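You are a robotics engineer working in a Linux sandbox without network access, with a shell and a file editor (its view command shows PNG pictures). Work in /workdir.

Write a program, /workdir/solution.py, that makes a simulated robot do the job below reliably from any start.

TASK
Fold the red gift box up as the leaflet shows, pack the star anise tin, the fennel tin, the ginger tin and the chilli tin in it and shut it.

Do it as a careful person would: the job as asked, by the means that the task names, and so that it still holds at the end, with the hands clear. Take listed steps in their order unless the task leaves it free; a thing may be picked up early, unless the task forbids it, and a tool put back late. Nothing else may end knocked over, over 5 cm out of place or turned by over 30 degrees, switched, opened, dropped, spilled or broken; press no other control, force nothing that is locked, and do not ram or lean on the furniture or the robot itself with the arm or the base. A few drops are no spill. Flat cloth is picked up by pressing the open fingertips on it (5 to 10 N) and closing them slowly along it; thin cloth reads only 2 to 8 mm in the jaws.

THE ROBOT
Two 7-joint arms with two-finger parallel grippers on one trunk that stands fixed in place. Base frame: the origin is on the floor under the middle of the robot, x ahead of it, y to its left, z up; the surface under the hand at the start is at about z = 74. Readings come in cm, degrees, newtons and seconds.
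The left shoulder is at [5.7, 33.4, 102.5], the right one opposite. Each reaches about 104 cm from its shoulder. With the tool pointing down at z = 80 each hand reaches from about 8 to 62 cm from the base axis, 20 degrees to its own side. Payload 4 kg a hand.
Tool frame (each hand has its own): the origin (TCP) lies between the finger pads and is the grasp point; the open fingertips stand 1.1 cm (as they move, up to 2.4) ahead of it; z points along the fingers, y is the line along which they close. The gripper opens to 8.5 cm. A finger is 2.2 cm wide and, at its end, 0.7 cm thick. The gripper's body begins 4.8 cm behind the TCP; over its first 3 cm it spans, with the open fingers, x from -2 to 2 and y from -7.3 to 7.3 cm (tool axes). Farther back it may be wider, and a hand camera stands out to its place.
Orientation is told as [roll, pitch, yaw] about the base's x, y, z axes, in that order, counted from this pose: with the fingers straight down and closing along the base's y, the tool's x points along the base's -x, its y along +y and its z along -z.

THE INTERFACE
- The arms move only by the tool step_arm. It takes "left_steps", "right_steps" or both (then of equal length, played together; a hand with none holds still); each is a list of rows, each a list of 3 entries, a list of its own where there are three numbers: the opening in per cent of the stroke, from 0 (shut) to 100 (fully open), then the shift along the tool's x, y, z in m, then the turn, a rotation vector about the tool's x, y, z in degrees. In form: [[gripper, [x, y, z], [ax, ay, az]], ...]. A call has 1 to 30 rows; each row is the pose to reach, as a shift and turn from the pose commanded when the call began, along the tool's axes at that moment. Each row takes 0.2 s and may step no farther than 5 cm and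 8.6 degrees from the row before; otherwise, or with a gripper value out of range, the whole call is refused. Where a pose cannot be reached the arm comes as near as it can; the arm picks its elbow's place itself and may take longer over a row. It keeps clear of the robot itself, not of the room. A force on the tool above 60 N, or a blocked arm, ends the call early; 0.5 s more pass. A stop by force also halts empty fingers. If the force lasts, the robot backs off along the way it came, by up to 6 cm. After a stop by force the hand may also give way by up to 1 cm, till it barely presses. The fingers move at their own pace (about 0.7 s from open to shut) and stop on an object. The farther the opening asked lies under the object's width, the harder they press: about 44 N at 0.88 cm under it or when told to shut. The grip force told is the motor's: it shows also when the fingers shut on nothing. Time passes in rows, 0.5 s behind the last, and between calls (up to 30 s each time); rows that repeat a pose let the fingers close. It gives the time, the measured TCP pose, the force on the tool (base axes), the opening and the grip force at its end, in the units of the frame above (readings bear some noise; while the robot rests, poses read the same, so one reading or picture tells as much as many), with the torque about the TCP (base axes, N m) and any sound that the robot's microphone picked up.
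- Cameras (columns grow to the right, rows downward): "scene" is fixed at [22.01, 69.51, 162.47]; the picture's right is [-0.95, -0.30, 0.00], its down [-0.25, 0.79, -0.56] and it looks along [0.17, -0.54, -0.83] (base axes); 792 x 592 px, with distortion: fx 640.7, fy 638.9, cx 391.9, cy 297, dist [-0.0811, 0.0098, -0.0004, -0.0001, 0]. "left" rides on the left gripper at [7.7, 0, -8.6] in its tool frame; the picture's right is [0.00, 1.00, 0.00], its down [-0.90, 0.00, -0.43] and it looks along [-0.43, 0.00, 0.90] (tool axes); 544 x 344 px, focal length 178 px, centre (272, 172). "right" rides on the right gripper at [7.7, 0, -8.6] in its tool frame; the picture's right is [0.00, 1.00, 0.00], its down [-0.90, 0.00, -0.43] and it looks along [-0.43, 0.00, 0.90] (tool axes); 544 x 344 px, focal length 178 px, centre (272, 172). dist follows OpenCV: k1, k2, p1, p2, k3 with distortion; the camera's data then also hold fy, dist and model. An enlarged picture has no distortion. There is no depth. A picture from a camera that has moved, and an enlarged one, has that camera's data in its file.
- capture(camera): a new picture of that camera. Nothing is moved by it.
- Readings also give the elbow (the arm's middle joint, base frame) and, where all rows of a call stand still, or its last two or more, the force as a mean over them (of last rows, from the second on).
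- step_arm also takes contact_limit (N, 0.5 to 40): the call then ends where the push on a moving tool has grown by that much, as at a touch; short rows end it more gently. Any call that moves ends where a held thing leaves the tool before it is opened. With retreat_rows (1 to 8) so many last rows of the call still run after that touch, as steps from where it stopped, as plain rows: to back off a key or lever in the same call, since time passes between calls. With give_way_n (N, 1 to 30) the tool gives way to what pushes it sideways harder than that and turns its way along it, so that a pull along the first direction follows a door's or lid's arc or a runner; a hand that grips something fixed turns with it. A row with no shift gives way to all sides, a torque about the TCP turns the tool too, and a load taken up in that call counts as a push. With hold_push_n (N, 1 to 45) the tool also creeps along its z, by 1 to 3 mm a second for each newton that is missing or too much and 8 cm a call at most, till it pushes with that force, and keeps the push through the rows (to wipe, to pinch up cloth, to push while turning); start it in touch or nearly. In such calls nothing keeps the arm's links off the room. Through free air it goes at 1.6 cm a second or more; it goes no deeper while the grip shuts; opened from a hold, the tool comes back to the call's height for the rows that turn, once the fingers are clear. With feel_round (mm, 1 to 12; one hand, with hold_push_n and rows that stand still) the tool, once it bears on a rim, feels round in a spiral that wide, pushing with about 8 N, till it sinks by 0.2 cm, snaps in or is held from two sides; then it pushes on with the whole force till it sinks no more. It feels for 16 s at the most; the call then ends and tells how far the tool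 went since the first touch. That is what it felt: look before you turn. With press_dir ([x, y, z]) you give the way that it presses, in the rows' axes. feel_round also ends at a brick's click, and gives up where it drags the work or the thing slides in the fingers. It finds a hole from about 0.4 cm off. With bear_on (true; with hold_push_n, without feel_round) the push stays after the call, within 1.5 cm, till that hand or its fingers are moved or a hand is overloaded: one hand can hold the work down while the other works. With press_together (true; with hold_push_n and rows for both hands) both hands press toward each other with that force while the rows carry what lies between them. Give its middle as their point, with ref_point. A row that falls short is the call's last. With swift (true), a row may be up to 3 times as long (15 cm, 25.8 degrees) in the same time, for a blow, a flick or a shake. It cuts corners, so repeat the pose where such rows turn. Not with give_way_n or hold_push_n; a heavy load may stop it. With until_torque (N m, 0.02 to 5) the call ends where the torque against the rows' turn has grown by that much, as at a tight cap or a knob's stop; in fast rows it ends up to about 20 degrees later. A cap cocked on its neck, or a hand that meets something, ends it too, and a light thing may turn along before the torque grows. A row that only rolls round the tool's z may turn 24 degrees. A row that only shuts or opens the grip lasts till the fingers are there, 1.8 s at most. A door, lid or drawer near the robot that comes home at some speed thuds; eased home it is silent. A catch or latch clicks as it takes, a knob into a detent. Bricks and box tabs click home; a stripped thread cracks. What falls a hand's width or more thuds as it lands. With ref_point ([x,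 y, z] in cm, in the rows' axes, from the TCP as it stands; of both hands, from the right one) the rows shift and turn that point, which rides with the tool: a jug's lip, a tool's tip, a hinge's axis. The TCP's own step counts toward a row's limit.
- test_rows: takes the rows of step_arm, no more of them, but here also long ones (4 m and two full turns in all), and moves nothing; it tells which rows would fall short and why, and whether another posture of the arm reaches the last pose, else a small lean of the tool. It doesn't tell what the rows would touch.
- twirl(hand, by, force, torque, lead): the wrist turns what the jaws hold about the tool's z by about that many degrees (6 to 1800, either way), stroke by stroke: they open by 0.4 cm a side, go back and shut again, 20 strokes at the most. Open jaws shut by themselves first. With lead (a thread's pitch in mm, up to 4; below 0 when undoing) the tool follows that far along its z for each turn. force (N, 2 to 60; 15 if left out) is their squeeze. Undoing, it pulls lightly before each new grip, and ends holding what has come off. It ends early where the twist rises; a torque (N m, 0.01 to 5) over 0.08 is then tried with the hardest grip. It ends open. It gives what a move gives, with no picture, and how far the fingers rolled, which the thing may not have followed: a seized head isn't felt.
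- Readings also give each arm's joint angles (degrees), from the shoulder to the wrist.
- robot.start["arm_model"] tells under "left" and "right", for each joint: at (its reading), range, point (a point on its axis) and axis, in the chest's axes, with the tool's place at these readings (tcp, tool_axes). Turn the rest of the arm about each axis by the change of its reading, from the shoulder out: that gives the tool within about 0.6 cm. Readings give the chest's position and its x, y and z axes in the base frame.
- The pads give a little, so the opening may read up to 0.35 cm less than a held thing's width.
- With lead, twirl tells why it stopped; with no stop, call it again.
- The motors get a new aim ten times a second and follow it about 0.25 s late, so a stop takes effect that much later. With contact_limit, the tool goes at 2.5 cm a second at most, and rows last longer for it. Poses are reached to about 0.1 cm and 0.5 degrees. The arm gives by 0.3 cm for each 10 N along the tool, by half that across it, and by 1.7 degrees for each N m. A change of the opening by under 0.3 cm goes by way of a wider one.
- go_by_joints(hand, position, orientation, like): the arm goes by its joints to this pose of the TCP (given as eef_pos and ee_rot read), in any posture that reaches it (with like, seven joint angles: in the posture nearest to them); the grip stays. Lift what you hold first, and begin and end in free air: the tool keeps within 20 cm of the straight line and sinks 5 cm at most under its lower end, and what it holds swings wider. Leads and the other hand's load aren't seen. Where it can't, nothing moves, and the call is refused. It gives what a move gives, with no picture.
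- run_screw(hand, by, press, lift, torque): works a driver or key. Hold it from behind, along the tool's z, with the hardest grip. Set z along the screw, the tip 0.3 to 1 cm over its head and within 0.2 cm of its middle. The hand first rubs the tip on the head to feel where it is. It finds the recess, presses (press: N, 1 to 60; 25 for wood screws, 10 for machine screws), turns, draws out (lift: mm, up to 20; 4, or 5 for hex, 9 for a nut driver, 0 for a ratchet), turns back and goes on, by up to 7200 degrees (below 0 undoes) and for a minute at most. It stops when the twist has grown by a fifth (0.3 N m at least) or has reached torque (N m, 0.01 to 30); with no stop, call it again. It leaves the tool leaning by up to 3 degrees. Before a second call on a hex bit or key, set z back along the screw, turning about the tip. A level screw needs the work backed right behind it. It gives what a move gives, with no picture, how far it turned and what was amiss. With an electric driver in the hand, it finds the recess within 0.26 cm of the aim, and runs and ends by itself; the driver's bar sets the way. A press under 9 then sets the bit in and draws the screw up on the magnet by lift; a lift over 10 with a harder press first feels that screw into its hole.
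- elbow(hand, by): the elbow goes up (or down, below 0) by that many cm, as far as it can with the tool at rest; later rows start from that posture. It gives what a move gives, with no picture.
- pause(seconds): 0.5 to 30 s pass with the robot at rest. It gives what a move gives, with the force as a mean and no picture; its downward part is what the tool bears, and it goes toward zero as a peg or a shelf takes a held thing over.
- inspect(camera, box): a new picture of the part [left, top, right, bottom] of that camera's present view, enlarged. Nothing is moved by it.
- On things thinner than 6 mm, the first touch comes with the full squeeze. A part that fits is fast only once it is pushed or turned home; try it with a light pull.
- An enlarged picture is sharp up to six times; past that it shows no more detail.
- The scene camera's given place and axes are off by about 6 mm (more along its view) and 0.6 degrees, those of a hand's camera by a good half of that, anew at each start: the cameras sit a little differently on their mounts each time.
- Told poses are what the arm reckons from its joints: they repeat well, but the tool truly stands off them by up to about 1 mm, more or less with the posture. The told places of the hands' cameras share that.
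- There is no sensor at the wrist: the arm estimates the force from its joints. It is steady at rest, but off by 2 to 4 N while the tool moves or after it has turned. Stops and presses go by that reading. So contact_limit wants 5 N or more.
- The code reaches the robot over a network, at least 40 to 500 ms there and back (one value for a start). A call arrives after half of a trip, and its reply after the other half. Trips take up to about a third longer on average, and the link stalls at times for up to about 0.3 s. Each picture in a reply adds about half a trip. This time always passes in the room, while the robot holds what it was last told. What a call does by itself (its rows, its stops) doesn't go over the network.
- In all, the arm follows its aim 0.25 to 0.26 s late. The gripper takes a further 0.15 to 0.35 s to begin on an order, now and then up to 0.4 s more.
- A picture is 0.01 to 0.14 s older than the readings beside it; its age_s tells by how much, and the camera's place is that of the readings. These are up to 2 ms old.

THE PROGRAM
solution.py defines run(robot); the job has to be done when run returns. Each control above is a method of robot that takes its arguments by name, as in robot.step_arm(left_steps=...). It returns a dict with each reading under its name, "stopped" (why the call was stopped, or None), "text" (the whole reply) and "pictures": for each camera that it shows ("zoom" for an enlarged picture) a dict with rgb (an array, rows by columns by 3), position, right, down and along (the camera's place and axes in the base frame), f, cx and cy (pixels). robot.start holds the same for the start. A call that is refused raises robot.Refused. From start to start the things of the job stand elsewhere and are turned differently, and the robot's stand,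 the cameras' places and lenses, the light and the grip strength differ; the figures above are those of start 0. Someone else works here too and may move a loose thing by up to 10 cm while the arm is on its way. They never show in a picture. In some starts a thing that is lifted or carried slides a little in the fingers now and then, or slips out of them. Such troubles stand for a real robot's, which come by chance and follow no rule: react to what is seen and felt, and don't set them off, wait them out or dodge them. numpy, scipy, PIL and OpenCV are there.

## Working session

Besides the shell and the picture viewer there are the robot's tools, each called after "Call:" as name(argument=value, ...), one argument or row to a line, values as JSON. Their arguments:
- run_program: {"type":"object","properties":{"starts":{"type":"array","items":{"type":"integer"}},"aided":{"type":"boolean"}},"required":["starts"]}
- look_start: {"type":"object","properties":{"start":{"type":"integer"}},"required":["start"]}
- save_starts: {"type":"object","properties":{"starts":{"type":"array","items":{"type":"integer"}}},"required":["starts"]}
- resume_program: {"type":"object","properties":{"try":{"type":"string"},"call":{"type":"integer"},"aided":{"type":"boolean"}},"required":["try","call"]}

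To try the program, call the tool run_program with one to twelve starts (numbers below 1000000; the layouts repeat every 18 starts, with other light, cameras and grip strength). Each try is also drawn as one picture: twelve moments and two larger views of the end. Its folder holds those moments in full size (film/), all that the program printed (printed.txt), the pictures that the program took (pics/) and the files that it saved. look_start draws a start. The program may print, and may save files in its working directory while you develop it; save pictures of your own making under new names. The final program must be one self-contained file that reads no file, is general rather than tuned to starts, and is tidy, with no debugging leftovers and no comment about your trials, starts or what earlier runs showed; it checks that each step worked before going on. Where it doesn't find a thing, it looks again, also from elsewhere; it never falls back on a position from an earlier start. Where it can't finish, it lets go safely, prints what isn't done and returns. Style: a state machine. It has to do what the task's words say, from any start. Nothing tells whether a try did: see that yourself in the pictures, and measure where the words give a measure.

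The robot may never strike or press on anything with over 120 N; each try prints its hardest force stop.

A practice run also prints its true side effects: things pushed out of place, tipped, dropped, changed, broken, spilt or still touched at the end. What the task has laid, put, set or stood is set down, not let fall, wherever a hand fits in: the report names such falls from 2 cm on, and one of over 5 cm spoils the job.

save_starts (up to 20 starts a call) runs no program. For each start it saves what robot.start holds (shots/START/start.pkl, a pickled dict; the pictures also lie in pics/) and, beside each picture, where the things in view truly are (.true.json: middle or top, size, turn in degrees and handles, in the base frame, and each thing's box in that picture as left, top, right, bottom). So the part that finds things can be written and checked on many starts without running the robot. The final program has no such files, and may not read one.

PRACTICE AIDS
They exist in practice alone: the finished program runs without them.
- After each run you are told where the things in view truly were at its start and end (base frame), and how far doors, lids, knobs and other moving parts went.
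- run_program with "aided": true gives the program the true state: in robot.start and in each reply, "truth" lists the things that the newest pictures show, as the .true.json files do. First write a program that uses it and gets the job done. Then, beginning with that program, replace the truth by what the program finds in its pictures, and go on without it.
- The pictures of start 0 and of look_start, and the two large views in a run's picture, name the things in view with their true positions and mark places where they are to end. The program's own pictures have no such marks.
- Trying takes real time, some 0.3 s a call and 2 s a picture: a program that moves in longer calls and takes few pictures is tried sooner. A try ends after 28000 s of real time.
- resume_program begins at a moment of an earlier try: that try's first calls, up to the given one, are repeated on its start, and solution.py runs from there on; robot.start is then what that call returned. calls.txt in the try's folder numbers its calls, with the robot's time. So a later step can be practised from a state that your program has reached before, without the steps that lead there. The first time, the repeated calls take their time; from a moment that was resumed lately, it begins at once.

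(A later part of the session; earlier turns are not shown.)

```bash
cd /workdir; cat dev/lib0.py dev/geo.py
```

```text
import numpy as np, pickle, cv2
from scipy.spatial.transform import Rotation as Rot, Slerp
R0=np.diag([-1.,1,-1])
def rot(axis,deg): 
    a=np.array(axis,float); return Rot.from_rotvec(a/np.linalg.norm(a)*np.radians(deg)).as_matrix()
def from_rpy(rpy): return Rot.from_euler('xyz',rpy,degrees=True).as_matrix()@R0
def to_rpy(R): return Rot.from_matrix(R@R0).as_euler('xyz',degrees=True)
def unit(v): v=np.array(v,float); return v/np.linalg.norm(v)
def frame(z,x):
    z=unit(z); x=np.array(x,float); x=unit(x-z*(x@z)); return np.stack([x,np.cross(z,x),z],1)
HANDS=('left','right')
class Bot:
    def __init__(s,robot):
        s.r=robot; s.last=robot.start; s.cmd={}; s.grip={}
        for h in HANDS:
            s.sync(h); s.grip[h]=float(np.clip(s.last[h+'_grip_width']/8.5*100,0,100))
            if s.grip[h]<4: s.grip[h]=0
    def meas(s,h): return np.array(s.last[h+'_eef_pos'],float),from_rpy(s.last[h+'_ee_rot'])
    def sync(s,h): s.cmd[h]=s.meas(h)
    def F(s,h): return np.array(s.last.get(h+'_mean force',s.last[h+'_force']))
    def rows(s,h,poses):
        p0,Rc=s.cmd[h]
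        return [[float(g),(Rc.T@(p-p0)/100).tolist(),np.degrees(Rot.from_matrix(Rc.T@R).as_rotvec()).tolist()] for p,R,g in poses]
    def play(s,paths,**kw):
        n=len(next(iter(paths.values())))
        for i in range(0,n,30):
            a={h+'_steps':s.rows(h,P[i:i+30]) for h,P in paths.items()}
            s.last=s.r.step_arm(**a,**kw)
            for h,P in paths.items():
                p,R,g=P[i:i+30][-1]; s.cmd[h]=(p,R); s.grip[h]=g
            ex=[l for l in s.last['text'].split('\n') if not l.startswith(('left_','right_','time_s','chest')) and 'joints allow' not in l and l!=s.last['stopped']]
            if ex: print('NOTE',ex)
            if s.last['stopped'] or 'hold_push_n' in kw or 'give_way_n' in kw:
                for h in paths: s.sync(h)
            if s.last['stopped']:
                print('STOP',s.last['stopped'][:90]); return False
        return True
    def move(s,step=4.0,turn=8.0,hold=0,**kw):
        W={h:kw.pop(h) for h in HANDS if h in kw}
        W={h:(w if isinstance(w,list) else [w]) for h,w in W.items()}
        cur={h:(*s.cmd[h],s.grip[h]) for h in W}; out={h:[] for h in W}
        for k in range(max(map(len,W.values()))):
            nx={}
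            for h,w in W.items():
                t=tuple(w[min(k,len(w)-1)])+(None,None); nx[h]=tuple(cur[h][j] if t[j] is None else (np.array(t[j],float) if j<2 else t[j]) for j in range(3))
            rv={h:Rot.from_matrix(cur[h][1].T@nx[h][1]).as_rotvec() for h in W}
            n=int(np.ceil(max([1]+[max(np.linalg.norm(nx[h][0]-cur[h][0])/step,np.degrees(np.linalg.norm(rv[h]))/turn)-1e-6 for h in W])))
            for i in range(1,n+1):
                f=i/n
                for h in W: out[h].append((cur[h][0]*(1-f)+nx[h][0]*f,cur[h][1]@Rot.from_rotvec(rv[h]*f).as_matrix(),cur[h][2]*(1-f)+nx[h][2]*f if cur[h][2]!=nx[h][2] else nx[h][2]))
            cur=nx
        for h in W: out[h]+=[out[h][-1]]*hold
        return s.play(out,**kw)
    def joints(s,h,p,R,like=None):
        kw={} if like is None else {'like':list(map(float,like))}
        s.last=s.r.go_by_joints(hand=h,position=list(map(float,p)),orientation=to_rpy(R).tolist(),**kw); s.sync(h)
    def show(s,tag,*hs):
        print(tag,'t',s.last['time_s'],*[f"{h[0]}: p{s.last[h+'_eef_pos']} r{s.last[h+'_ee_rot']} F{np.round(s.F(h),1).tolist()} w{s.last[h+'_grip_width']} e{np.round(s.meas(h)[0]-s.cmd[h][0],2).tolist()}" for h in hs or HANDS])
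    def zoom(s,cam,P,size):
        c=s.campose(cam); q=proj(c,np.array(P,float)); W,H=(792,592) if cam=='scene' else (544,344)
        w=min(W,max(W/6,size*c['f']/((np.array(P)-c['position'])@c['along']))); hh=w*H/W
        x=np.clip(q[0]-w/2,0,W-w); y=np.clip(q[1]-hh/2,0,H-hh)
        return s.r.inspect(camera=cam,box=[int(x),int(y),int(x+w),int(y+hh)])
    def campose(s,cam):
        if cam=='scene':
            if not hasattr(s,'sc'): s.sc=s.r.start['pictures'].get('scene') or s.r.capture(camera='scene')['pictures']['scene']
            return s.sc
        p,R=s.meas(cam)
        return dict(position=p+R@[7.7,0,-8.6],right=R@[0,1,0],down=R@[-.9026,0,-.4305],along=R@[-.4305,0,.9026],f=178.2,cx=272,cy=172)
def proj(c,P):
    d=P-c['position']; z=d@c['along']; x=d@c['right']/z; y=d@c['down']/z
    if 'dist' in c:
        k1,k2,p1,p2,k3=c['dist']; r2=x*x+y*y; g=1+k1*r2+k2*r2*r2+k3*r2**3
        x,y=x*g+2*p1*x*y+p2*(r2+2*x*x),y*g+p1*(r2+2*y*y)+2*p2*x*y
    return np.stack([c['f']*x+c['cx'],c.get('fy',c['f'])*y+c['cy']],-1)
AB={'front wall':'F','back wall':'B','lid':'L','tuck flap':'T','left front ear':'lfe','right front ear':'rfe','left back ear':'lbe','right back ear':'rbe','left outer wall':'lo','left wall top':'lt','left inner wall':'li','right outer wall':'ro','right wall top':'rt','right inner wall':'ri','left lid wing':'lw','right lid wing':'rw'}
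def things(r):
    t=r.get('truth',[]); t=t['things'] if isinstance(t,dict) else t
    return {x['name']:x for x in t}
def angs(*rs):
    th={}
    for r in rs: th.update(things(r))
    o=' '.join(f"{a}={th['red gift box '+k]['now']:.0f}" for k,a in AB.items() if 'red gift box '+k in th)
    if 'red gift box' in th: x=th['red gift box']; o+=f" | {x['centre']} {x['yaw']} {x['tilt']}"
    return o
class BoxF:
    def __init__(s,c,yaw): s.c=np.array([c[0],c[1],74.]); s.R=rot([0,0,1],yaw)
    def P(s,*q): return s.c+s.R@np.array(q,float).ravel()
    def D(s,*q): return s.R@np.array(q,float).ravel()
def tipz(g): return np.interp(g,[0,12,25,37,50,62,75,87,100],[2.40,2.42,2.39,2.32,2.2,2.02,1.78,1.48,1.09])
def at(P,R,g,off=(0,0,0)):
    "pose with the point off (from the middle between the fingertips, tool axes) at P"
    return (np.array(P,float)-R@(np.array(off,float)+[0,0,tipz(g)]),R,g)
def rodr(a,t):
    K=np.array([[0,-a[2],a[1]],[a[2],0,-a[0]],[-a[1],a[0],0]]); return np.eye(3)+np.sin(t)*K+(1-np.cos(t))*K@K
class Arm:
    def __init__(s,m,chest=(0,0,102.48),axes=np.eye(3)):
        A=np.array(axes).T; s.at=np.array(m['at']); s.rng=np.array(m['range']); s.pt=np.array(m['point'])@A.T+chest; s.ax=np.array([unit(a) for a in m['axis']])@A.T
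        s.tcp=A@m['tcp']+chest; s.R=Rot.from_matrix(A@np.array(m['tool_axes']).T).as_matrix()
    def fk(s,q):
        R=np.eye(3); t=np.zeros(3); P=[];A=[]
        for i in range(7):
            P.append(R@s.pt[i]+t); A.append(R@s.ax[i]); Q=rodr(s.ax[i],np.radians(q[i]-s.at[i])); t=t+R@(s.pt[i]-Q@s.pt[i]); R=R@Q
        return R@s.tcp+t,R@s.R,np.array(P),np.array(A)
    def ik(s,p,R,q,n=60,w=np.array([1,1,.15,1,1,1,1])):
        q=np.array(q,float)
        for _ in range(n):
            a,B,P,A=s.fk(q); e=np.r_[(p-a)/30,Rot.from_matrix(R@B.T).as_rotvec()]
            if np.linalg.norm(e)<1e-4: break
            J=np.vstack([np.cross(A,a-P).T/30,A.T])*w; d=w*(J.T@np.linalg.solve(J@J.T+1e-3*np.eye(6),e)); q+=np.degrees(d)*min(1,.4/np.abs(d).max())
        return (q+180)%360-180
def std_arm(h):
    s=1 if h=='left' else -1
    return Arm(dict(at=[0]*7,range=[[-175,175],[-126,126],[-175,175],[2,145],[-175,175],[-117,117],[-175,175]],point=[[6,s*y,z] for y,z in((33,89.64),(33.53,102.48),(34.18,123.52),(33.53,144.56),(32.9,165.4),(32.88,176),(32.86,192.74))],
      axis=[[0,0,-s],[0,1,0],[0,0,s],[0,1,0],[0,0,s],[0,1,0],[0,0,s]],tcp=[6,s*32.86,206.95],tool_axes=np.diag([-1.,-1,1])),chest=(0,0,0))
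ARM={h:std_arm(h) for h in HANDS}
def posture(h,p,R):
    s=1 if h=='left' else -1; w=np.array(p)-31*R[:,2]; az=np.degrees(np.arctan2(w[1]-33*s,w[0]-6))
    yaw=np.degrees(np.arctan2(R[1,0],R[0,0]))
    return ARM[h].ik(np.array(p,float),R,[-s*az,35,0,95,0,50,((az-yaw)*s+180)%360-180])
def goto(b,h,p,R,g=None):
    q=posture(h,p,R); b.joints(h,p,R,np.clip(q,ARM[h].rng[:,0],ARM[h].rng[:,1]))
    if np.abs(q-b.last[h+'_joint angles']).max()>15: print('posture',h,q.round(),b.last[h+'_joint angles'])
np.set_printoptions(precision=2,suppress=True,linewidth=200)
def ang(b,*ks):
    th=things(b.last); inv={v:k for k,v in AB.items()}
    return ' '.join(f"{k}={th['red gift box '+inv[k]]['now']}" for k in ks if 'red gift box '+inv[k] in th)
UP=np.array([0,0,1.])
def lean(d,a,cam=None):
    "box-frame tool orientation leaning by a toward horizontal d; camera toward cam (default d)"
    d=unit([d[0],d[1],0]); cam=d if cam is None else [cam[0],cam[1],0]
    return rot(np.cross(UP,d),a)@frame(-UP,cam)
class Job:
    def __init__(s,robot,c,yaw): s.b=Bot(robot); s.X=BoxF(c,yaw); s.r=robot
    def T(s,P,R,g=0,off=(0,0,0)): return at(s.X.P(P),s.X.R@R,g,off)
    def tip(s,h,off=(0,0,0)): p,R=s.b.meas(h); return s.X.R.T@(p+R@(np.array(off)+[0,0,tipz(s.b.grip[h])])-s.X.c)
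    def hold(s,h,P,R,g=0,F=30):
        s.b.move(**{h:s.T((P[0],P[1],1.5),R,g)},step=2)
        s.b.move(**{h:(None,)},hold=5,hold_push_n=F,bear_on=True,press_dir=(R.T@-UP).tolist())
    def see(s,P=(0,0,3),size=50,cams=('scene',)): return angs(*[s.b.zoom(c,s.X.P(P),size) for c in cams])
from scipy.spatial.distance import cdist
def _sym(half): return half+[(-u,v) for u,v in half[::-1]]
PANELS={'base':(None,(0,0),(0,1),_sym([(10.3,-6.15),(10.3,6.15)])),
 'F':('base',(0,-6.15),(0,-1),_sym([(10,-6.15),(10,-12.24),(1.1,-12.24),(.95,-11.7),(.5,-11.25)])),
 'B':('base',(0,6.15),(0,1),_sym([(10,6.15),(10,12.24)])),
 'L':('B',(0,12.24),(0,1),_sym([(9.2,12.24),(9.2,24.22)])),
 'T':('L',(0,24.22),(0,1),_sym([(8.7,24.22),(8.7,27.3),(8.4,28.4),(7.5,29.3),(6.4,29.6)]))}
for _n,_s in(('l',-1),('r',1)):
    for _m,_f,_p in(('f',-1,'F'),('b',1,'B')):
        PANELS[_n+_m+'e']=(_p,(_s*10,0),(_s,0),[(_s*u,_f*v) for u,v in((10,6.45),(15.2,6.45),(15.62,6.9),(15.62,10.4),(13.2,11.75),(10,11.95))])
    PANELS[_n+'o']=('base',(_s*10.32,0),(_s,0),[(_s*u,v) for u,v in((10.32,-6.25),(16.43,-6.25),(16.43,6.25),(10.32,6.25))])
    PANELS[_n+'t']=(_n+'o',(_s*16.43,0),(_s,0),[(_s*u,v) for u,v in((16.43,-5.88),(17.1,-5.85),(17.1,5.85),(16.43,5.88))])
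    PANELS[_n+'i']=(_n+'t',(_s*17.1,0),(_s,0),[(_s*u,v) for u,v in((17.1,-5.85),(23,-5.55),(23,5.55),(17.1,5.85))])
    PANELS[_n+'w']=('L',(_s*9.2,0),(_s,0),[(_s*u,v) for u,v in((9.2,12.5),(10.6,12.8),(11.9,13.8),(13.2,15.6),(14.33,17.6),(14.33,21.7),(9.2,23.5))])
def panel_frames(A):
    out={}
    for k,(par,h,d,_) in PANELS.items():
        if par is None: out[k]=(np.eye(3),np.zeros(3)); continue
        R,t=out[par]; Q=rodr(np.array([d[1],-d[0],0.]),np.radians(A.get(k,0))); H=np.array([*h,.15]); out[k]=(R@Q,t+R@(H-Q@H))
    return out
def _fill(poly):
    c=np.array(poly,np.float32); P=[a+(b-a)*f for a,b in zip(c,np.roll(c,-1,0)) for f in np.arange(0,1,.6/np.linalg.norm(b-a))]
    P+=[(u,v) for u in np.arange(-23,23,1.) for v in np.arange(-12,30,1.) if cv2.pointPolygonTest(c,(u,v),False)>0]
    return np.c_[P,np.full(len(P),.15)]
FILL={k:_fill(p[3]) for k,p in PANELS.items()}
def box_pts(A,skip=()):
    return {k:FILL[k]@R.T+t for k,(R,t) in panel_frames(A).items() if k not in skip}
def hand_sph(g):
    "x,y,z,r ; first 8 = fingertips"
    h=g*.0425; t=tipz(g); S=[]
    for z,y,r in((.45,.38,.45),(1.3,.65,.65),(2.3,.65,.65),(3.3,.65,.65),(4.4,.8,.85)): S+=[(x,s*(h+y),t-z,r) for x in(-.6,.6) for s in(-1,1)]
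    for s in(-1,1):
        for f in(0,.33,.67,1):
            S.append((0,s*np.interp(f,[0,1],[h+2.4,5.5+g*.007]),t-np.interp(f,[0,1],[5,8.8+g*.01]),.9))
            S+=[(x,s*np.interp(f,[0,1],[h+.9,2.8]),np.interp(f,[0,1],[t-5.2,-7]),.9) for x in(-1.2,1.2)]
    S+=[(0,0,-6.8,2),(0,0,-11.3,3.8)]+[(0,0,-z,4.7) for z in(16,20,24,28,32)]
    S+=[(7.6,y,-9.8,2.3) for y in(-.6,.6)]+[(5.8,y,-15.3,2.2) for y in(-2.6,0,2.6)]+[(-4,y,-10,1.8) for y in(-1,1)]
    return np.array(S)
def sph(pose): p,R,g=pose; S=hand_sph(g); return S[:,:3]@R.T+p,S[:,3]
def hand_gap(a,b):
    (P,r),(Q,s)=sph(a),sph(b); return (cdist(P,Q)-r[:,None]-s).min()
def box_gap(j,pose,A,tip=()):
    P,r=sph(pose); P=(P-j.X.c)@j.X.R; out={'table':(P[8:,2]-r[8:]).min()}
    for k,Q in box_pts(A).items():
        n=8 if k in tip else 0; out[k]=(cdist(P[n:],Q)-r[n:,None]).min()-.15
    return out
def reach(h,p,R,psis=np.arange(-80,81,5)):
    "joint angles over elbow swivel, margin to limits"
    s=1 if h=='left' else -1; S=np.array([6,33*s,102.5]); W=p-31*R[:,2]; D=np.linalg.norm(W-S); a,b=42.1,31.4
    c=(a*a+D*D-b*b)/(2*a*D)
    if abs(c)>1: return -99,None
    n=(W-S)/D; up=unit(UP-n*n[2]); sd=np.cross(n,up); best=(-999,None)
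    for psi in psis:
        e=n*c+np.sqrt(1-c*c)*(up*np.cos(np.radians(psi))+sd*np.sin(np.radians(psi))); f=(W-S-a*e)/b
        q1=np.arctan2(e[1],e[0]); q2=np.arccos(e[2]); M=rodr(UP,q1)@rodr([0,1,0],q2); x=M.T@f
        q3=np.arctan2(x[1],x[0]); q4=np.arccos(np.clip(x[2],-1,1)); M=M@rodr(UP,q3)@rodr([0,1,0],q4); x=M.T@R[:,2]
        q5=np.arctan2(x[1],x[0]); q6=np.arccos(np.clip(x[2],-1,1)); M=M@rodr(UP,q5)@rodr([0,1,0],q6); x=M.T@-R[:,0]
        q=np.degrees([-s*q1,q2,s*q3,q4,s*q5,q6,s*np.arctan2(x[1],x[0])])
        m=min((np.array([175,126,175,145,175,117,175])-np.abs(q)).min(),q[3]-10)-abs(psi)*.05
        if m>best[0]: best=(round(m),np.r_[q,psi].round())
    return best
def check(j,h,path,As,tip=(),oth=None,tag=''):
    G={}
    for w,A in zip(path,As if isinstance(As,list) else [As]*len(path)):
        for k,v in box_gap(j,w,A,tip).items(): G[k]=min(G.get(k,99),v)
    r=[reach(h,w[0],w[1]) for w in path]; i=int(np.argmin([x[0] for x in r]))
    print(tag,h,'reach',[x[0] for x in r],r[i][1],'gaps',{k:round(float(v),1) for k,v in G.items() if v<1.2},'' if oth is None else 'hands %.1f'%min(hand_gap(w,oth) for w in path))
```

```bash
cd /workdir; cat dev/st.py; tail -30 solution.py; cat mk.sh off.sh sheet.py
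```

```text
def hand_pts(g):
    h=g*.0425; t=tipz(g); P=[]
    for y,z,x in((h,t,1.1),(h+.75,t,1.1),(h+1.3,t-.6,1.1),(h+3.1,t-4.8,1.4),(6.5,-6.5,2)):
        P+=[(a*x,c*y,z) for a in(-1,1) for c in(-1,1)]
    P+=[(x,y,z) for x in(9.7,-5.5) for y in(-3,3) for z in(-8,-12)]+[(4.6*np.cos(a),4.6*np.sin(a),z) for a in np.arange(8)*np.pi/4 for z in(-14,-33)]
    return np.array(P)
def low(pose): p,R,g=pose; return (hand_pts(g)@R.T+p)[:,2].min()-74
def tpose(j,cam='scene'):
    th=things(j.r.capture(camera=cam)); x=th['red gift box']; y=[]
    for k,o in(('back wall',0),('lid',0),('left inner wall',90),('right inner wall',-90),('front wall',180),('right outer wall',-90),('left outer wall',90)):
        if 'red gift box '+k in th: a=th['red gift box '+k]['axis']; y.append((np.degrees(np.arctan2(a[1],a[0]))-o-x['yaw']+180)%360-180)
    j.X=BoxF(x['centre'],x['yaw']+np.clip(np.mean(y or [0]),-.5,.5)); print('pose',angs({'truth':list(th.values())}))
def earpose(j,s,f,B,E,phi,cam,g,r=3.6,rho=2.6):
    B,E,phi=np.radians([B,E,phi]); er=np.array([0,f*np.cos(B),np.sin(B)]); n=np.array([0,-f*np.sin(B),np.cos(B)]); u=np.array([s,0,0.])
    ee=u*np.cos(E)+n*np.sin(E)
    return j.T(np.array([s*10,f*6.15,.15])+er*rho+ee*r,frame(-(np.cos(phi)*ee+np.sin(phi)*er),cam*er),g)

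def other(h): return 'right' if h=='left' else 'left'
def fl(H,d,t,r,n=0):
    t=np.radians(t); d=np.array(d,float); return np.array(H,float)+(d*np.cos(t)+UP*np.sin(t))*r+(UP*np.cos(t)-d*np.sin(t))*n

def cornr(R,d): return (1.1*np.sign(R[:,0]@-np.array(d,float)),0,0)
def carry(j,h,H,d,L,keys,cam,top=45,inter=.3,N=0):
    b=j.b; T=j.T; d=np.array(d,float); R=frame(-UP,cam); off=cornr(R,d); E=fl(H,d,0,L,-.15)
    goto(b,h,*T(E+d*.8+UP*8,R,0,off)); b.move(**{h:T(E+d*.8+UP*.6,R,0,off)},step=2)
    b.move(**{h:[T(E+d*.7-UP*.08,R,0,off),T(E-d*inter-UP*.08,R,0,off)]},step=.3,hold=1); print('edge',b.F(h),j.tip(h,off)-E)
    j.r.capture(camera=h)
    for _ in range(5):
        f=b.F(h)@j.X.D(d)
        if f>N-2: break
        inter+=min(.5,(N-f)*.045); b.move(**{h:T(E-d*inter-UP*.08,R,0,off)},step=.2,hold=2); print(' more',round(inter,2),b.F(h),j.tip(h,off)-E)
    for t0,t1 in((0,12),(12,top)):
        b.move(**{h:[T(fl(H,d,t,L-inter,-.23),R,0,off) for t in np.linspace(t0,t1,2+int((t1-t0)/5))[1:]]}); print('top',b.F(h),ang(b,*keys))
    b.move(**{h:T(fl(H,d,top,L+2.5,-.5),R,0,off)},step=.6); print('rest',ang(b,*keys))
def hook(j,h,H,d,L,keys,cam,tops,r,ln=20,back=None):
    b=j.b; T=j.T; d=np.array(d,float); R=lean(d,ln,cam); off=cornr(R,d); E=fl(H,d,0,L,-.15); z=UP*(.15+2.2*np.sin(np.radians(ln)))
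    b.move(**{h:[T(E+d*1.5+UP*4,R,0,off),T(E+d*.6+z,R,0,off)]},step=1.5)
    W=[T(E-d*.6+z,R,0,off)]; t0=25
    for t1 in tops:
        b.move(**{h:W+[T(fl(H,d,t,r,-.15),R,0,off) for t in np.linspace(t0,t1,2+int((t1-t0)/8))]},step=.7,hold=2); print('hook',t1,b.F(h),ang(b,*keys)); W=[]; t0=t1
    if t0>150: b.last=j.r.pause(seconds=15); print('held',ang(b,*keys))
    if back: b.move(**{h:[T(fl(H,d,t,r,-.15),R,0,off) for t in np.linspace(t0,back,2+int((t0-back)/8))]+[T(E+d*2+UP*5,R,0,off),T(E+d*2+UP*10,R,0,off)]},step=1.5); print('rest',ang(b,*keys))
def park(j,h):
    s=1 if h=='left' else -1; p=j.b.cmd[h][0]
    if p[2]<88: j.b.move(**{h:(p-j.b.cmd[h][1][:,2]*5+UP*6,)})
    goto(j.b,h,np.array([38,20+s*36,100.]),frame(-UP,(1,0,0)))
def front_wall(j,top=178):
    b=j.b; T=j.T
    RH=lean((-1,0),45,(0,1)); goto(b,'left',*T((2,3.5,8),RH)); j.hold('left',(2,3.5),RH,0,42)
    a=((2.6,-6.15,.15),(0,-1,0),6.09,['F','lfe','rfe'],(0,-1,0))
    carry(j,'right',*a,top=50,N=18); hook(j,'right',(4,-6.15,.15),*a[1:],[90,top],5,back=65)
    park(j,'left')
def wallpose(X,F,u,g,r=3.6):
    F=np.radians(F); er=np.array([0,-np.cos(F),np.sin(F)]); return at(X.P(np.array([u,-6.15,.15])+er*r),X.R@frame(-er,(-1,0,0)),g)
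def shift(j,c,yaw,F=82,u=4,h='right'):
    b=j.b; Y=BoxF(c,yaw)
    b.move(**{h:(None,None,50)}); goto(b,h,*wallpose(j.X,F,u,50,10)); b.move(**{h:wallpose(j.X,F,u,50)},step=1.5); b.move(**{h:(None,None,0)}); print('w',b.last[h+'_grip_width'],b.last[h+'_grip_force'])
    b.move(**{h:wallpose(Y,F,u,0,3.75)},step=.8,turn=3); print('w',b.last[h+'_grip_width'],b.last[h+'_grip_force']); b.move(**{h:(None,None,50)}); b.move(**{h:wallpose(Y,F,u,50,12)}); b.move(**{h:(None,None,0)}); j.X=Y
def back_wall(j,top=153,then=None):
    b=j.b; T=j.T
    RH=lean((1,0),35,(-1,0)); goto(b,'right',*T((6,8.65,10),RH)); j.hold('right',(6,8.65),RH,0,35)
    a=((-10,8.65,.15),(-1,0,0),5.62,['lbe','B'],(1,0,0))
    carry(j,'left',*a,top=50,inter=.3); hook(j,'left',*a,[80],3.8,back=40)
    RH=lean((1,0),25,(1,0)); b.move(right=(b.cmd['right'][0]+UP*10,)); b.move(right=(None,None,100)); goto(b,'right',*T((20,0,10),RH,100)); j.hold('right',(20,0),RH,100,30)
    P=lambda B,E,g,r=2.3,phi=23: earpose(j,-1,1,B,E,phi,1,g,r,2.3)
    b.move(left=P(0,45,45,9)); b.move(left=P(0,45,30),step=1)
    b.move(left=(None,None,0)); print('w',b.last['left_grip_width'],b.last['left_grip_force'])
    E=lambda B: np.interp(B,[0,90,160],[45,0,-35])
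    def Q(B): p,R,g=P(B,E(B),0); return p+UP*np.interp(B,[30,90],[0,.15]),R,g
    t0=0; j.r.capture(camera='scene')
    for t1 in(100,top):
        b.move(left=[Q(B) for B in np.linspace(t0,t1,2+int((t1-t0)/6))[1:]],hold=2); print(t1,b.F('left'),b.last['left_joint angles'],ang(b,'B','lbe','rbe','L','F')); t0=t1
    b.move(left=[Q(B) for B in np.linspace(t1,62,12)[1:]]); b.move(left=(None,None,30)); b.move(left=P(62,E(62),30,11)); b.move(left=(None,None,0)); print(angs(b.last))
    park(j,'left'); park(j,'right'); b.move(right=(None,None,0))
def bpush(j,t,r=5):
    d=np.array([0,1.,0]); R=lean(d,14,d); return j.T(fl((-1,6.15,.15),d,t,r,-.15),R,0,(-1.1,0,0))
def ear(j,h,s,f,W,top=135,r=4.5,rho=2.4,el=28):
    b=j.b; T=j.T; k='lr'[s>0]+'fb'[f>0]+'e'
    Wr=np.radians(W); er=np.array([0,f*np.cos(Wr),np.sin(Wr)]); n=np.array([0,-f*np.sin(Wr),np.cos(Wr)]); u=np.array([s,0,0.]); H=np.array([s*10,f*6.15,.15])+er*rho
    def P(E,out=0):
        a=np.radians(E); ps=np.radians(np.interp(E,[60,135],[0,15])); d=u*np.cos(ps)+np.array([0,-f,0])*np.sin(ps); R=lean(d,90-el,-d)
        a0=max(a,0); edge=(u*np.cos(a)+n*np.sin(a))*5.6
        return T(H+edge-(u*np.cos(a0)+n*np.sin(a0))*(5.6-r)-(n*np.cos(a0)-u*np.sin(a0))*1.15-R[:,2]*out,R,0,(0,0,-.7))
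    Es=np.linspace(-65,top,24); path=[P(E) for E in Es]
    if not hasattr(b,'move'): return path,Es
    b.move(**{h:[P(-65,8),P(-65)]},step=2); j.r.capture(camera=h)
    b.move(**{h:path},hold=1); print(k,b.F(h),ang(b,k,'F','B'))
    b.move(**{h:[P(E) for E in np.linspace(top,70,8)]+[P(70,10)]},step=2); print('rest',ang(b,k,'F','B'))
def holdpose(s): return (-s*3,-.5),lean((-s,-.4),35,(s,.4))
def ears(j,s,F,B):
    b=j.b; T=j.T; h='right' if s>0 else 'left'; o=other(h); P,RH=holdpose(s)
    goto(b,h,*T((s*24,0,12),lean((s,0),62,(-s,0))))
    goto(b,o,*T((P[0]-s*5,P[1],10),RH)); j.hold(o,P,RH,0,25)
    ear(j,h,s,-1,F); ear(j,h,s,1,B)
    b.move(**{o:(b.cmd[o][0]+j.X.D(-s*5,0,10),)})

def side_paths(j,s,v0=-.8):
    T=j.T; d=np.array([s,0,0.]); cam=(-1,0,0); O=np.array([s*10.32,v0,.15]); R=lean(d,25,cam); off=cornr(R,d)
    up=[T(fl(O,d,t,np.interp(t,[8,40],[11.4,10.6]),-.15),R,0,off) for t in np.linspace(8,93,16)]
    return up
def over(j,s,a,r,ln,W,roll=90,v0=-.8):
    d=np.array([s,0,0.]); C=np.array([s*10,v0,6.3]); R=rot(np.cross(UP,d),ln)@rot(UP,roll)@frame(-UP,(-1,0,0)); t=R.T@-d; c,n=np.cos(np.radians(roll)),np.sin(np.radians(roll))
    sy=np.sign(t[1]); side=np.interp(a,[160,200],[.75,0])
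    off=np.array([t[0],t[1],0])/np.hypot(t[0],t[1])*(1.1*c+(W/2+side)*n)
    return j.T(fl(C,d,a,r,-np.interp(a,[90,180,270],[.47,.62,.5])),R,W/.085,off)
def side_wall(j,s,first=False):
    b=j.b; T=j.T; h='right' if s>0 else 'left'; o=other(h); P,RH=holdpose(s); n=h[0]; keys=[n+'o',n+'t',n+'i',n+'fe',n+'be','F','B',n+'w']; d=np.array([s,0,0.]); v0=-.8
    def rep(t,pic=True):
        if pic: b.zoom('scene',j.X.P(s*9,0,5),30)
        print(t,b.F(h),b.last[h+'_grip_width'],ang(b,*keys))
    goto(b,o,*T((P[0]-s*5,P[1],10),RH)); j.hold(o,P,RH,0,35)
    if first:
        R=lean((s*.7,-1),35,(-s,.7)); Q=lambda t: T(fl((s*7,-6.15,.15),(0,-1,0),t,5,-1.3),R)
        goto(b,h,Q(60)[0]+UP*8,R); b.move(**{h:[Q(60),Q(80)]},step=1.5); b.move(**{h:Q(97)},step=.4,hold=2); rep('nudge'); b.move(**{h:Q(80)},step=.2); b.move(**{h:[Q(60),(Q(60)[0]+UP*8,)]}); rep('left',False)
    H=(s*16.8,v0,.15); carry(j,h,H,d,6.2,keys,(-1,0,0),top=60,N=13)
    R=lean(d,25,(-1,0,0)); off=cornr(R,d); E=fl(H,d,0,6.2,-.15); R1=lean(d,10,(-1,0,0))
    b.move(**{h:[T(E+d*1.5+UP*4,R1,0,off),T(E+d*.6+UP*.5,R1,0,off)]},step=1.5)
    up=side_paths(j,s)
    b.move(**{h:[T(E-d*.3+UP*.5,R1,0,off)]+up[:4]},step=.7); rep('up25')
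    b.move(**{h:up[4:10]},step=1); rep('up60'); b.move(**{h:up[10:]},step=1); rep('up93')
    b.move(**{h:[over(j,s,a,4.3,np.interp(a,[95,150,180],[25,5,-8]),0,np.interp(a,[95,130],[0,90])) for a in np.linspace(95,180,18)]}); rep('180')
    b.move(**{h:[over(j,s,180,4.3,-8,W) for W in np.linspace(0,5.6,16)]},hold=2); rep('open')
    b.move(**{h:over(j,s,185,4.3,12,5.6)},turn=3); rep('straddle')
    if first:
        b.move(**{o:T((P[0]-s*8,P[1]-2,14),RH)}); b.move(**{o:T((P[0]-s*14,P[1]-2,27),RH)}); p,R,g=bpush(j,45,29); goto(b,o,p+j.X.D(-s*15,0,5),R); print(angs(b.last))
        b.move(**{o:[(p,)]+[bpush(j,t,22) for t in np.linspace(45,91,16)]},step=2); rep('lid'); print(angs(b.last))
    for a0,a1 in((185,225),(225,250),(250,268)):
        b.move(**{h:[over(j,s,a,4.3,np.interp(a,[200,250],[12,0]),np.interp(a,[185,215],[1.25,.65])+4.3*np.cos(np.radians(a-180))+.55*np.sin(np.radians(a-180))) for a in np.linspace(a0,a1,10)]},hold=2); rep(a1)
    b.move(**{h:(None,None,0)}); rep('shut')
    print([l for l in b.last['text'].split(chr(10)) if 'ound' in l]); b.move(**{h:(None,None,60)}); b.move(**{h:(b.cmd[h][0]+UP*9,)}); rep('free'); b.move(**{h:(None,None,0)})
    b.move(**{o:(b.cmd[o][0]+j.X.D(-s*5,0,10),)})

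    if first:
        R=lean((s*.7,-1),35,(-s,.7)); Q=lambda t: T(fl((s*7,-6.15,.15),(0,-1,0),t,5,-1.3),R)
        goto(b,h,Q(60)[0]+UP*8,R); b.move(**{h:[Q(60),Q(80)]},step=1.5); b.move(**{h:Q(97)},step=.4,hold=2); rep('nudge'); b.move(**{h:Q(80)},step=.2); b.move(**{h:[Q(60),(Q(60)[0]+UP*8,)]}); rep('left',False)
    H=(s*16.8,v0,.15); carry(j,h,H,d,6.2,keys,(-1,0,0),top=60,N=13)
    R=lean(d,25,(-1,0,0)); off=cornr(R,d); E=fl(H,d,0,6.2,-.15); R1=lean(d,10,(-1,0,0))
    b.move(**{h:[T(E+d*1.5+UP*4,R1,0,off),T(E+d*.6+UP*.5,R1,0,off)]},step=1.5)
    up=side_paths(j,s)
    b.move(**{h:[T(E-d*.3+UP*.5,R1,0,off)]+up[:4]},step=.7); rep('up25')
    b.move(**{h:up[4:10]},step=1); rep('up60'); b.move(**{h:up[10:]},step=1); rep('up93')
    b.move(**{h:[over(j,s,a,4.3,np.interp(a,[95,150,180],[25,5,-8]),0,np.interp(a,[95,130],[0,90])) for a in np.linspace(95,180,18)]}); rep('180')
    b.move(**{h:[over(j,s,180,4.3,-8,W) for W in np.linspace(0,5.6,16)]},hold=2); rep('open')
    b.move(**{h:over(j,s,185,4.3,12,5.6)},turn=3); rep('straddle')
    if first:
        b.move(**{o:T((P[0]-s*8,P[1]-2,14),RH)}); b.move(**{o:T((P[0]-s*14,P[1]-2,27),RH)}); p,R,g=bpush(j,45,29); goto(b,o,p+j.X.D(-s*15,0,5),R); print(angs(b.last))
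        b.move(**{o:[(p,)]+[bpush(j,t,22) for t in np.linspace(45,91,16)]},step=2); rep('lid'); print(angs(b.last))
    for a0,a1 in((185,225),(225,250),(250,268)):
        b.move(**{h:[over(j,s,a,4.3,np.interp(a,[200,250],[12,0]),np.interp(a,[185,215],[1.25,.65])+4.3*np.cos(np.radians(a-180))+.55*np.sin(np.radians(a-180))) for a in np.linspace(a0,a1,10)]},hold=2); rep(a1)
    b.move(**{h:(None,None,0)}); rep('shut')
    print([l for l in b.last['text'].split(chr(10)) if 'ound' in l]); b.move(**{h:(None,None,60)}); b.move(**{h:(b.cmd[h][0]+UP*9,)}); rep('free'); b.move(**{h:(None,None,0)})
    b.move(**{o:(b.cmd[o][0]+j.X.D(-s*5,0,10),)})

def run(robot):
    j=Job(robot,(33.52,16.27),-81.83); b=j.b; T=j.T
    b.move(left=(None,None,0),right=(None,None,0))
    front_wall(j); tpose(j)
    shift(j,(36,22),-90,F=90); tpose(j)
    back_wall(j,140); tpose(j)
    shift(j,(44,22),-90,F=86); park(j,'right'); tpose(j)
    ears(j,-1,86,68); ears(j,1,86,68); tpose(j)
    side_wall(j,1,True); tpose(j)
#!/bin/bash
cat /workdir/dev/lib0.py /workdir/dev/geo.py /workdir/dev/st.py - > /workdir/solution.py
#!/bin/bash
cat /workdir/dev/lib0.py /workdir/dev/geo.py /workdir/dev/st.py > /tmp/off.py
cat >> /tmp/off.py <<'F'
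class J(Job):
    def __init__(s,c,yaw=-90): s.X=BoxF(c,yaw)
F
cat - >> /tmp/off.py; python3 /tmp/off.py
import sys,glob
from PIL import Image
import numpy as np
d=sorted(glob.glob('/workdir/runs/'+(sys.argv[1] if len(sys.argv)>1 else '')+'*'))[-1]
fs=[f for f in sorted(glob.glob(d+'/pics/*.png')) if '/000_' not in f]
if len(sys.argv)>2: fs=eval('fs['+sys.argv[2]+']') if ':' in sys.argv[2] else [fs[i] for i in eval('['+sys.argv[2]+']')]
nc=int(sys.argv[3]) if len(sys.argv)>3 else 3; w=int(sys.argv[4]) if len(sys.argv)>4 else 440
from PIL import ImageDraw
ims=[Image.open(f).convert('RGB') for f in fs]; h=max(w*i.height//i.width for i in ims)
W=Image.new('RGB',(w*min(nc,len(fs)),h*((len(fs)+nc-1)//nc)))
for i,(f,a) in enumerate(zip(fs,ims)):
    a=a.resize((w,w*a.height//a.width),Image.LANCZOS).point(lambda v:255*(v/255)**.7); ImageDraw.Draw(a).text((2,2),f.split('/')[-1],fill=(255,255,0)); W.paste(a,(i%nc*w,i//nc*h))
W.save('/tmp/a.png'); print(d,len(fs))
```

```bash
cd /workdir; cat runs/024_start2/printed.txt | cut -c1-220; tail -40 runs/024_start2/calls.txt | cut -c1-140; ls runs/024_start2/pics | grep png
```

```text
edge [-6.8 -1.2  4.6] [-0.02  0.02  0.02]
 more 0.8 [-11.85  -2.22   5.17] [-0.02  0.03  0.01]
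 more 1.07 [-16.14  -1.94   6.27] [-0.02  0.04  0.01]
top [-15.7  -0.4   0.2] F=6.4 lfe=0.0 rfe=0.0
top [-18.   -6.4   9.3] F=41.2 lfe=0.0 rfe=0.0
rest F=16.1 rfe=0.0
hook 90 [-3.77 -0.91  1.7 ] F=87.1 lfe=0.0 rfe=0.0
hook 178 [-11.15  -7.85  30.3 ] F=160.8 lfe=-76.8 rfe=-76.8
held F=160.9 lfe=-78.2 rfe=-78.2
rest F=96.4 lfe=-44.8 rfe=-44.8
pose F=96 B=0 lfe=-45 rfe=-45 rbe=0 lo=0 lt=-0 ro=0 rt=-0 ri=-0 | [33.5, 16.4, 74.2] -82.0 0
w 0.29 15.5
w 0.29 15.1
pose F=89 B=0 lfe=-45 rfe=-45 rbe=0 lo=0 lt=-0 ro=0 rt=0 ri=0 | [36.0, 22.1, 74.2] -90.0 0
edge [ 1.  11.7 -2. ] [-0.23  0.05  0.02]
top [ 1.8 11.6 -3. ] lbe=11.1 B=0.0
top [ 0.2  4.8 -2.4] lbe=54.0 B=0.1
rest lbe=23.0 B=0.1
hook 80 [ 0.32  5.53 -1.48] lbe=80.7 B=0.1
rest lbe=40.0 B=0.1
w 0.31 14.8
100 [0.39 3.3  1.65] [-60.1, 71.8, -30.1, 94.2, -20.6, 66.8, 155.0] lbe=-5.1
140 [1.04 1.59 1.71] [-75.9, 78.8, -58.9, 104.4, 14.7, 52.0, 163.6] lbe=-25.0
lfe=-45 rfe=-45 lbe=5 lo=0 lt=-0 li=-0 ro=-0 rt=-0 ri=0 lw=0 | [36.1, 22.2, 74.2] -90.0 0
pose lfe=-45 lbe=5 rbe=-1 lo=0 lt=-0 li=-0 rt=-0 ri=0 lw=0 | [36.0, 22.1, 74.1] -90.0 0
w 0.29 15.9
w 0.31 5.4
pose lfe=-45 rfe=-45 lbe=4 lo=0 lt=-0 li=-0 rt=-0 ri=0 lw=0 | [44.0, 22.1, 74.1] -90.0 0
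lfe [ 1.4  4.  -0.3] lfe=134.7 F=82.2 B=60.7
rest lfe=69.3 F=82.2 B=60.6
lbe [2.9 5.5 5. ] lbe=130.7 F=82.2 B=59.3
rest lbe=67.1 F=82.1 B=59.2
rfe [-0.5  1.   3. ] rfe=136.5 F=80.4 B=58.8
rest rfe=70.4 F=80.2 B=58.8
rbe [ 0.7 -0.4  5.6] rbe=135.9 F=79.7 B=63.8
rest rbe=70.1 F=78.9 B=61.4
pose lfe=69 lbe=67 rbe=70 lo=0 lt=-0 ro=0 rt=-0 ri=0 lw=0 rw=0 | [43.8, 21.7, 74.1] -90.0 0
nudge [-10.02   0.01   0.18] 0.0 ro=0.1 rt=-0.4 rfe=70.4 rbe=70.0 F=80.6 B=61.3
left [-0.4  1.7  2.5] 0.0 rfe=70.3 rbe=70.0 F=78.1 B=61.3
edge [ -0.8 -10.    6.7] [ 0.33 -0.02 -0.01]
 more 0.44 [ -0.99 -12.12   9.03] [ 0.32 -0.02 -0.02]
top [ 1.7 -9.   0.6] ro=0.7 rt=3.2 ri=3.1 rfe=70.3 F=78.1 B=61.3
top [2.7 0.4 2.4] ro=1.1 rt=10.3 ri=51.6 rfe=70.3 F=78.1 B=61.3
rest ro=0.0 rt=-0.0 ri=22.6 rfe=70.3 F=78.1 B=61.3
up25 [ 0.1 -2.   2.3] 0.0 ro=10.2 rt=5.9 ri=34.5 rfe=70.3 F=78.1 B=61.3
up60 [-0.7 -0.1  1. ] 0.0 ro=36.6 rt=9.5 ri=42.9 rfe=70.3 rbe=70.0 F=78.1 B=61.3
up93 [-0.4 -3.1  4.6] 0.0 ro=70.8 rt=9.5 ri=43.1 rfe=84.1 F=77.6 B=60.2
180 [ 1.5 -2.1  2.9] 0.0 ro=92.8 rt=13.4 ri=75.3 rfe=102.5 F=77.8 B=59.9
open [-0.89 -0.25  2.1 ] 5.59 ro=87.1 rt=10.3 ri=84.7 rfe=88.8 F=78.0 B=59.9
straddle [-2.9  1.4  2.2] 5.64 ro=88.4 rt=8.8 ri=88.9 rfe=89.1 F=78.0 B=60.3
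Traceback (most recent call last):
  File "solution.py", line 348, in run
    side_wall(j,1,True); tpose(j)
    ~~~~~~~~~^^^^^^^^^^
  File "solution.py", line 332, in side_wall
    b.move(**{o:T((P[0]-s*8,P[1]-2,14),RH)}); b.move(**{o:T((P[0]-s*14,P[1]-2,27),RH)}); p,R,g=bpush(j,45,29); goto(b,o,p+j.X.D(-s*15,0,5),R); print(angs(b.last))
                                                                                                               ~~~~^^^^^^^^^^^^^^^^^^^^^^^^^^
  File "solution.py", line 122, in goto
    q=posture(h,p,R); b.joints(h,p,R,np.clip(q,ARM[h].rng[:,0],ARM[h].rng[:,1]))
                      ~~~~~~~~^^^^^^^^^^^^^^^^^^^^^^^^^^^^^^^^^^^^^^^^^^^^^^^^^^
  File "solution.py", line 56, in joints
    s.last=s.r.go_by_joints(hand=h,position=list(map(float,p)),orientation=to_rpy(R).tolist(),**kw); s.sync(h)
           ~~~~~~~~~~~~~~~~^^^^^^^^^^^^^^^^^^^^^^^^^^^^^^^^^^^^^^^^^^^^^^^^^^^^^^^^^^^^^^^^^^^^^^^^
Refused: it found no way there; nothing moved
94 242.3 s step_arm
95 245.5 s step_arm
96 248.5 s step_arm
97 248.6 s capture
98 254.3 s step_arm
99 257.6 s step_arm
100 258.8 s step_arm
101 258.9 s capture
102 259.9 s go_by_joints
103 261.5 s step_arm
104 263.3 s step_arm
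105 267.3 s go_by_joints
106 271.6 s step_arm
107 273.4 s step_arm
108 273.6 s inspect
109 275.9 s step_arm
110 278.6 s step_arm
111 287.0 s go_by_joints
112 288.4 s step_arm
113 290.6 s step_arm
114 290.7 s capture
115 292.0 s step_arm
116 293.2 s step_arm
117 295.8 s step_arm
118 297.5 s step_arm
119 299.6 s step_arm
120 302.2 s step_arm
121 302.4 s inspect
122 305.4 s step_arm
123 305.6 s inspect
124 308.6 s step_arm
125 308.8 s inspect
126 314.5 s step_arm
127 314.6 s inspect
128 318.9 s step_arm
129 319.0 s inspect
130 321.1 s step_arm
131 321.2 s inspect
132 322.8 s step_arm
133 324.2 s step_arm
000_left.png
000_right.png
000_scene.png
010_right.png
029_scene.png
040_scene.png
049_left.png
069_scene.png
083_scene.png
094_scene.png
101_left.png
106_left.png
117_right.png
122_right.png
127_scene.png
135_zoom.png
142_right.png
149_zoom.png
152_zoom.png
154_zoom.png
156_zoom.png
158_zoom.png
160_zoom.png
```

View /workdir/start0/pics/000_scene.png

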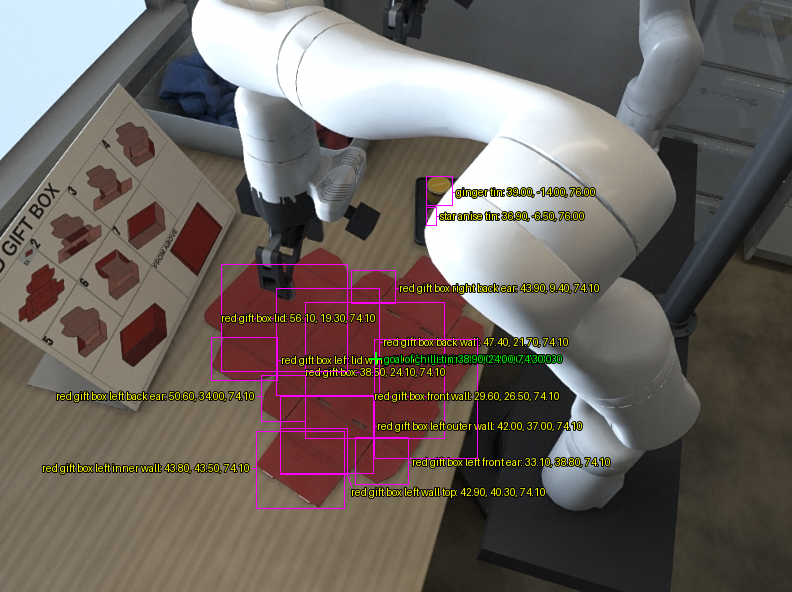

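```bash
cd /workdir; python3 sheet.py 024 -8: 3 520; sed -n 100,112p runs/024_start2/calls.txt
```

```text
/workdir/runs/024_start2 8
100 258.8 s step_arm
101 258.9 s capture
102 259.9 s go_by_joints
103 261.5 s step_arm
104 263.3 s step_arm
105 267.3 s go_by_joints
106 271.6 s step_arm
107 273.4 s step_arm
108 273.6 s inspect
109 275.9 s step_arm
110 278.6 s step_arm
111 287.0 s go_by_joints
112 288.4 s step_arm
```

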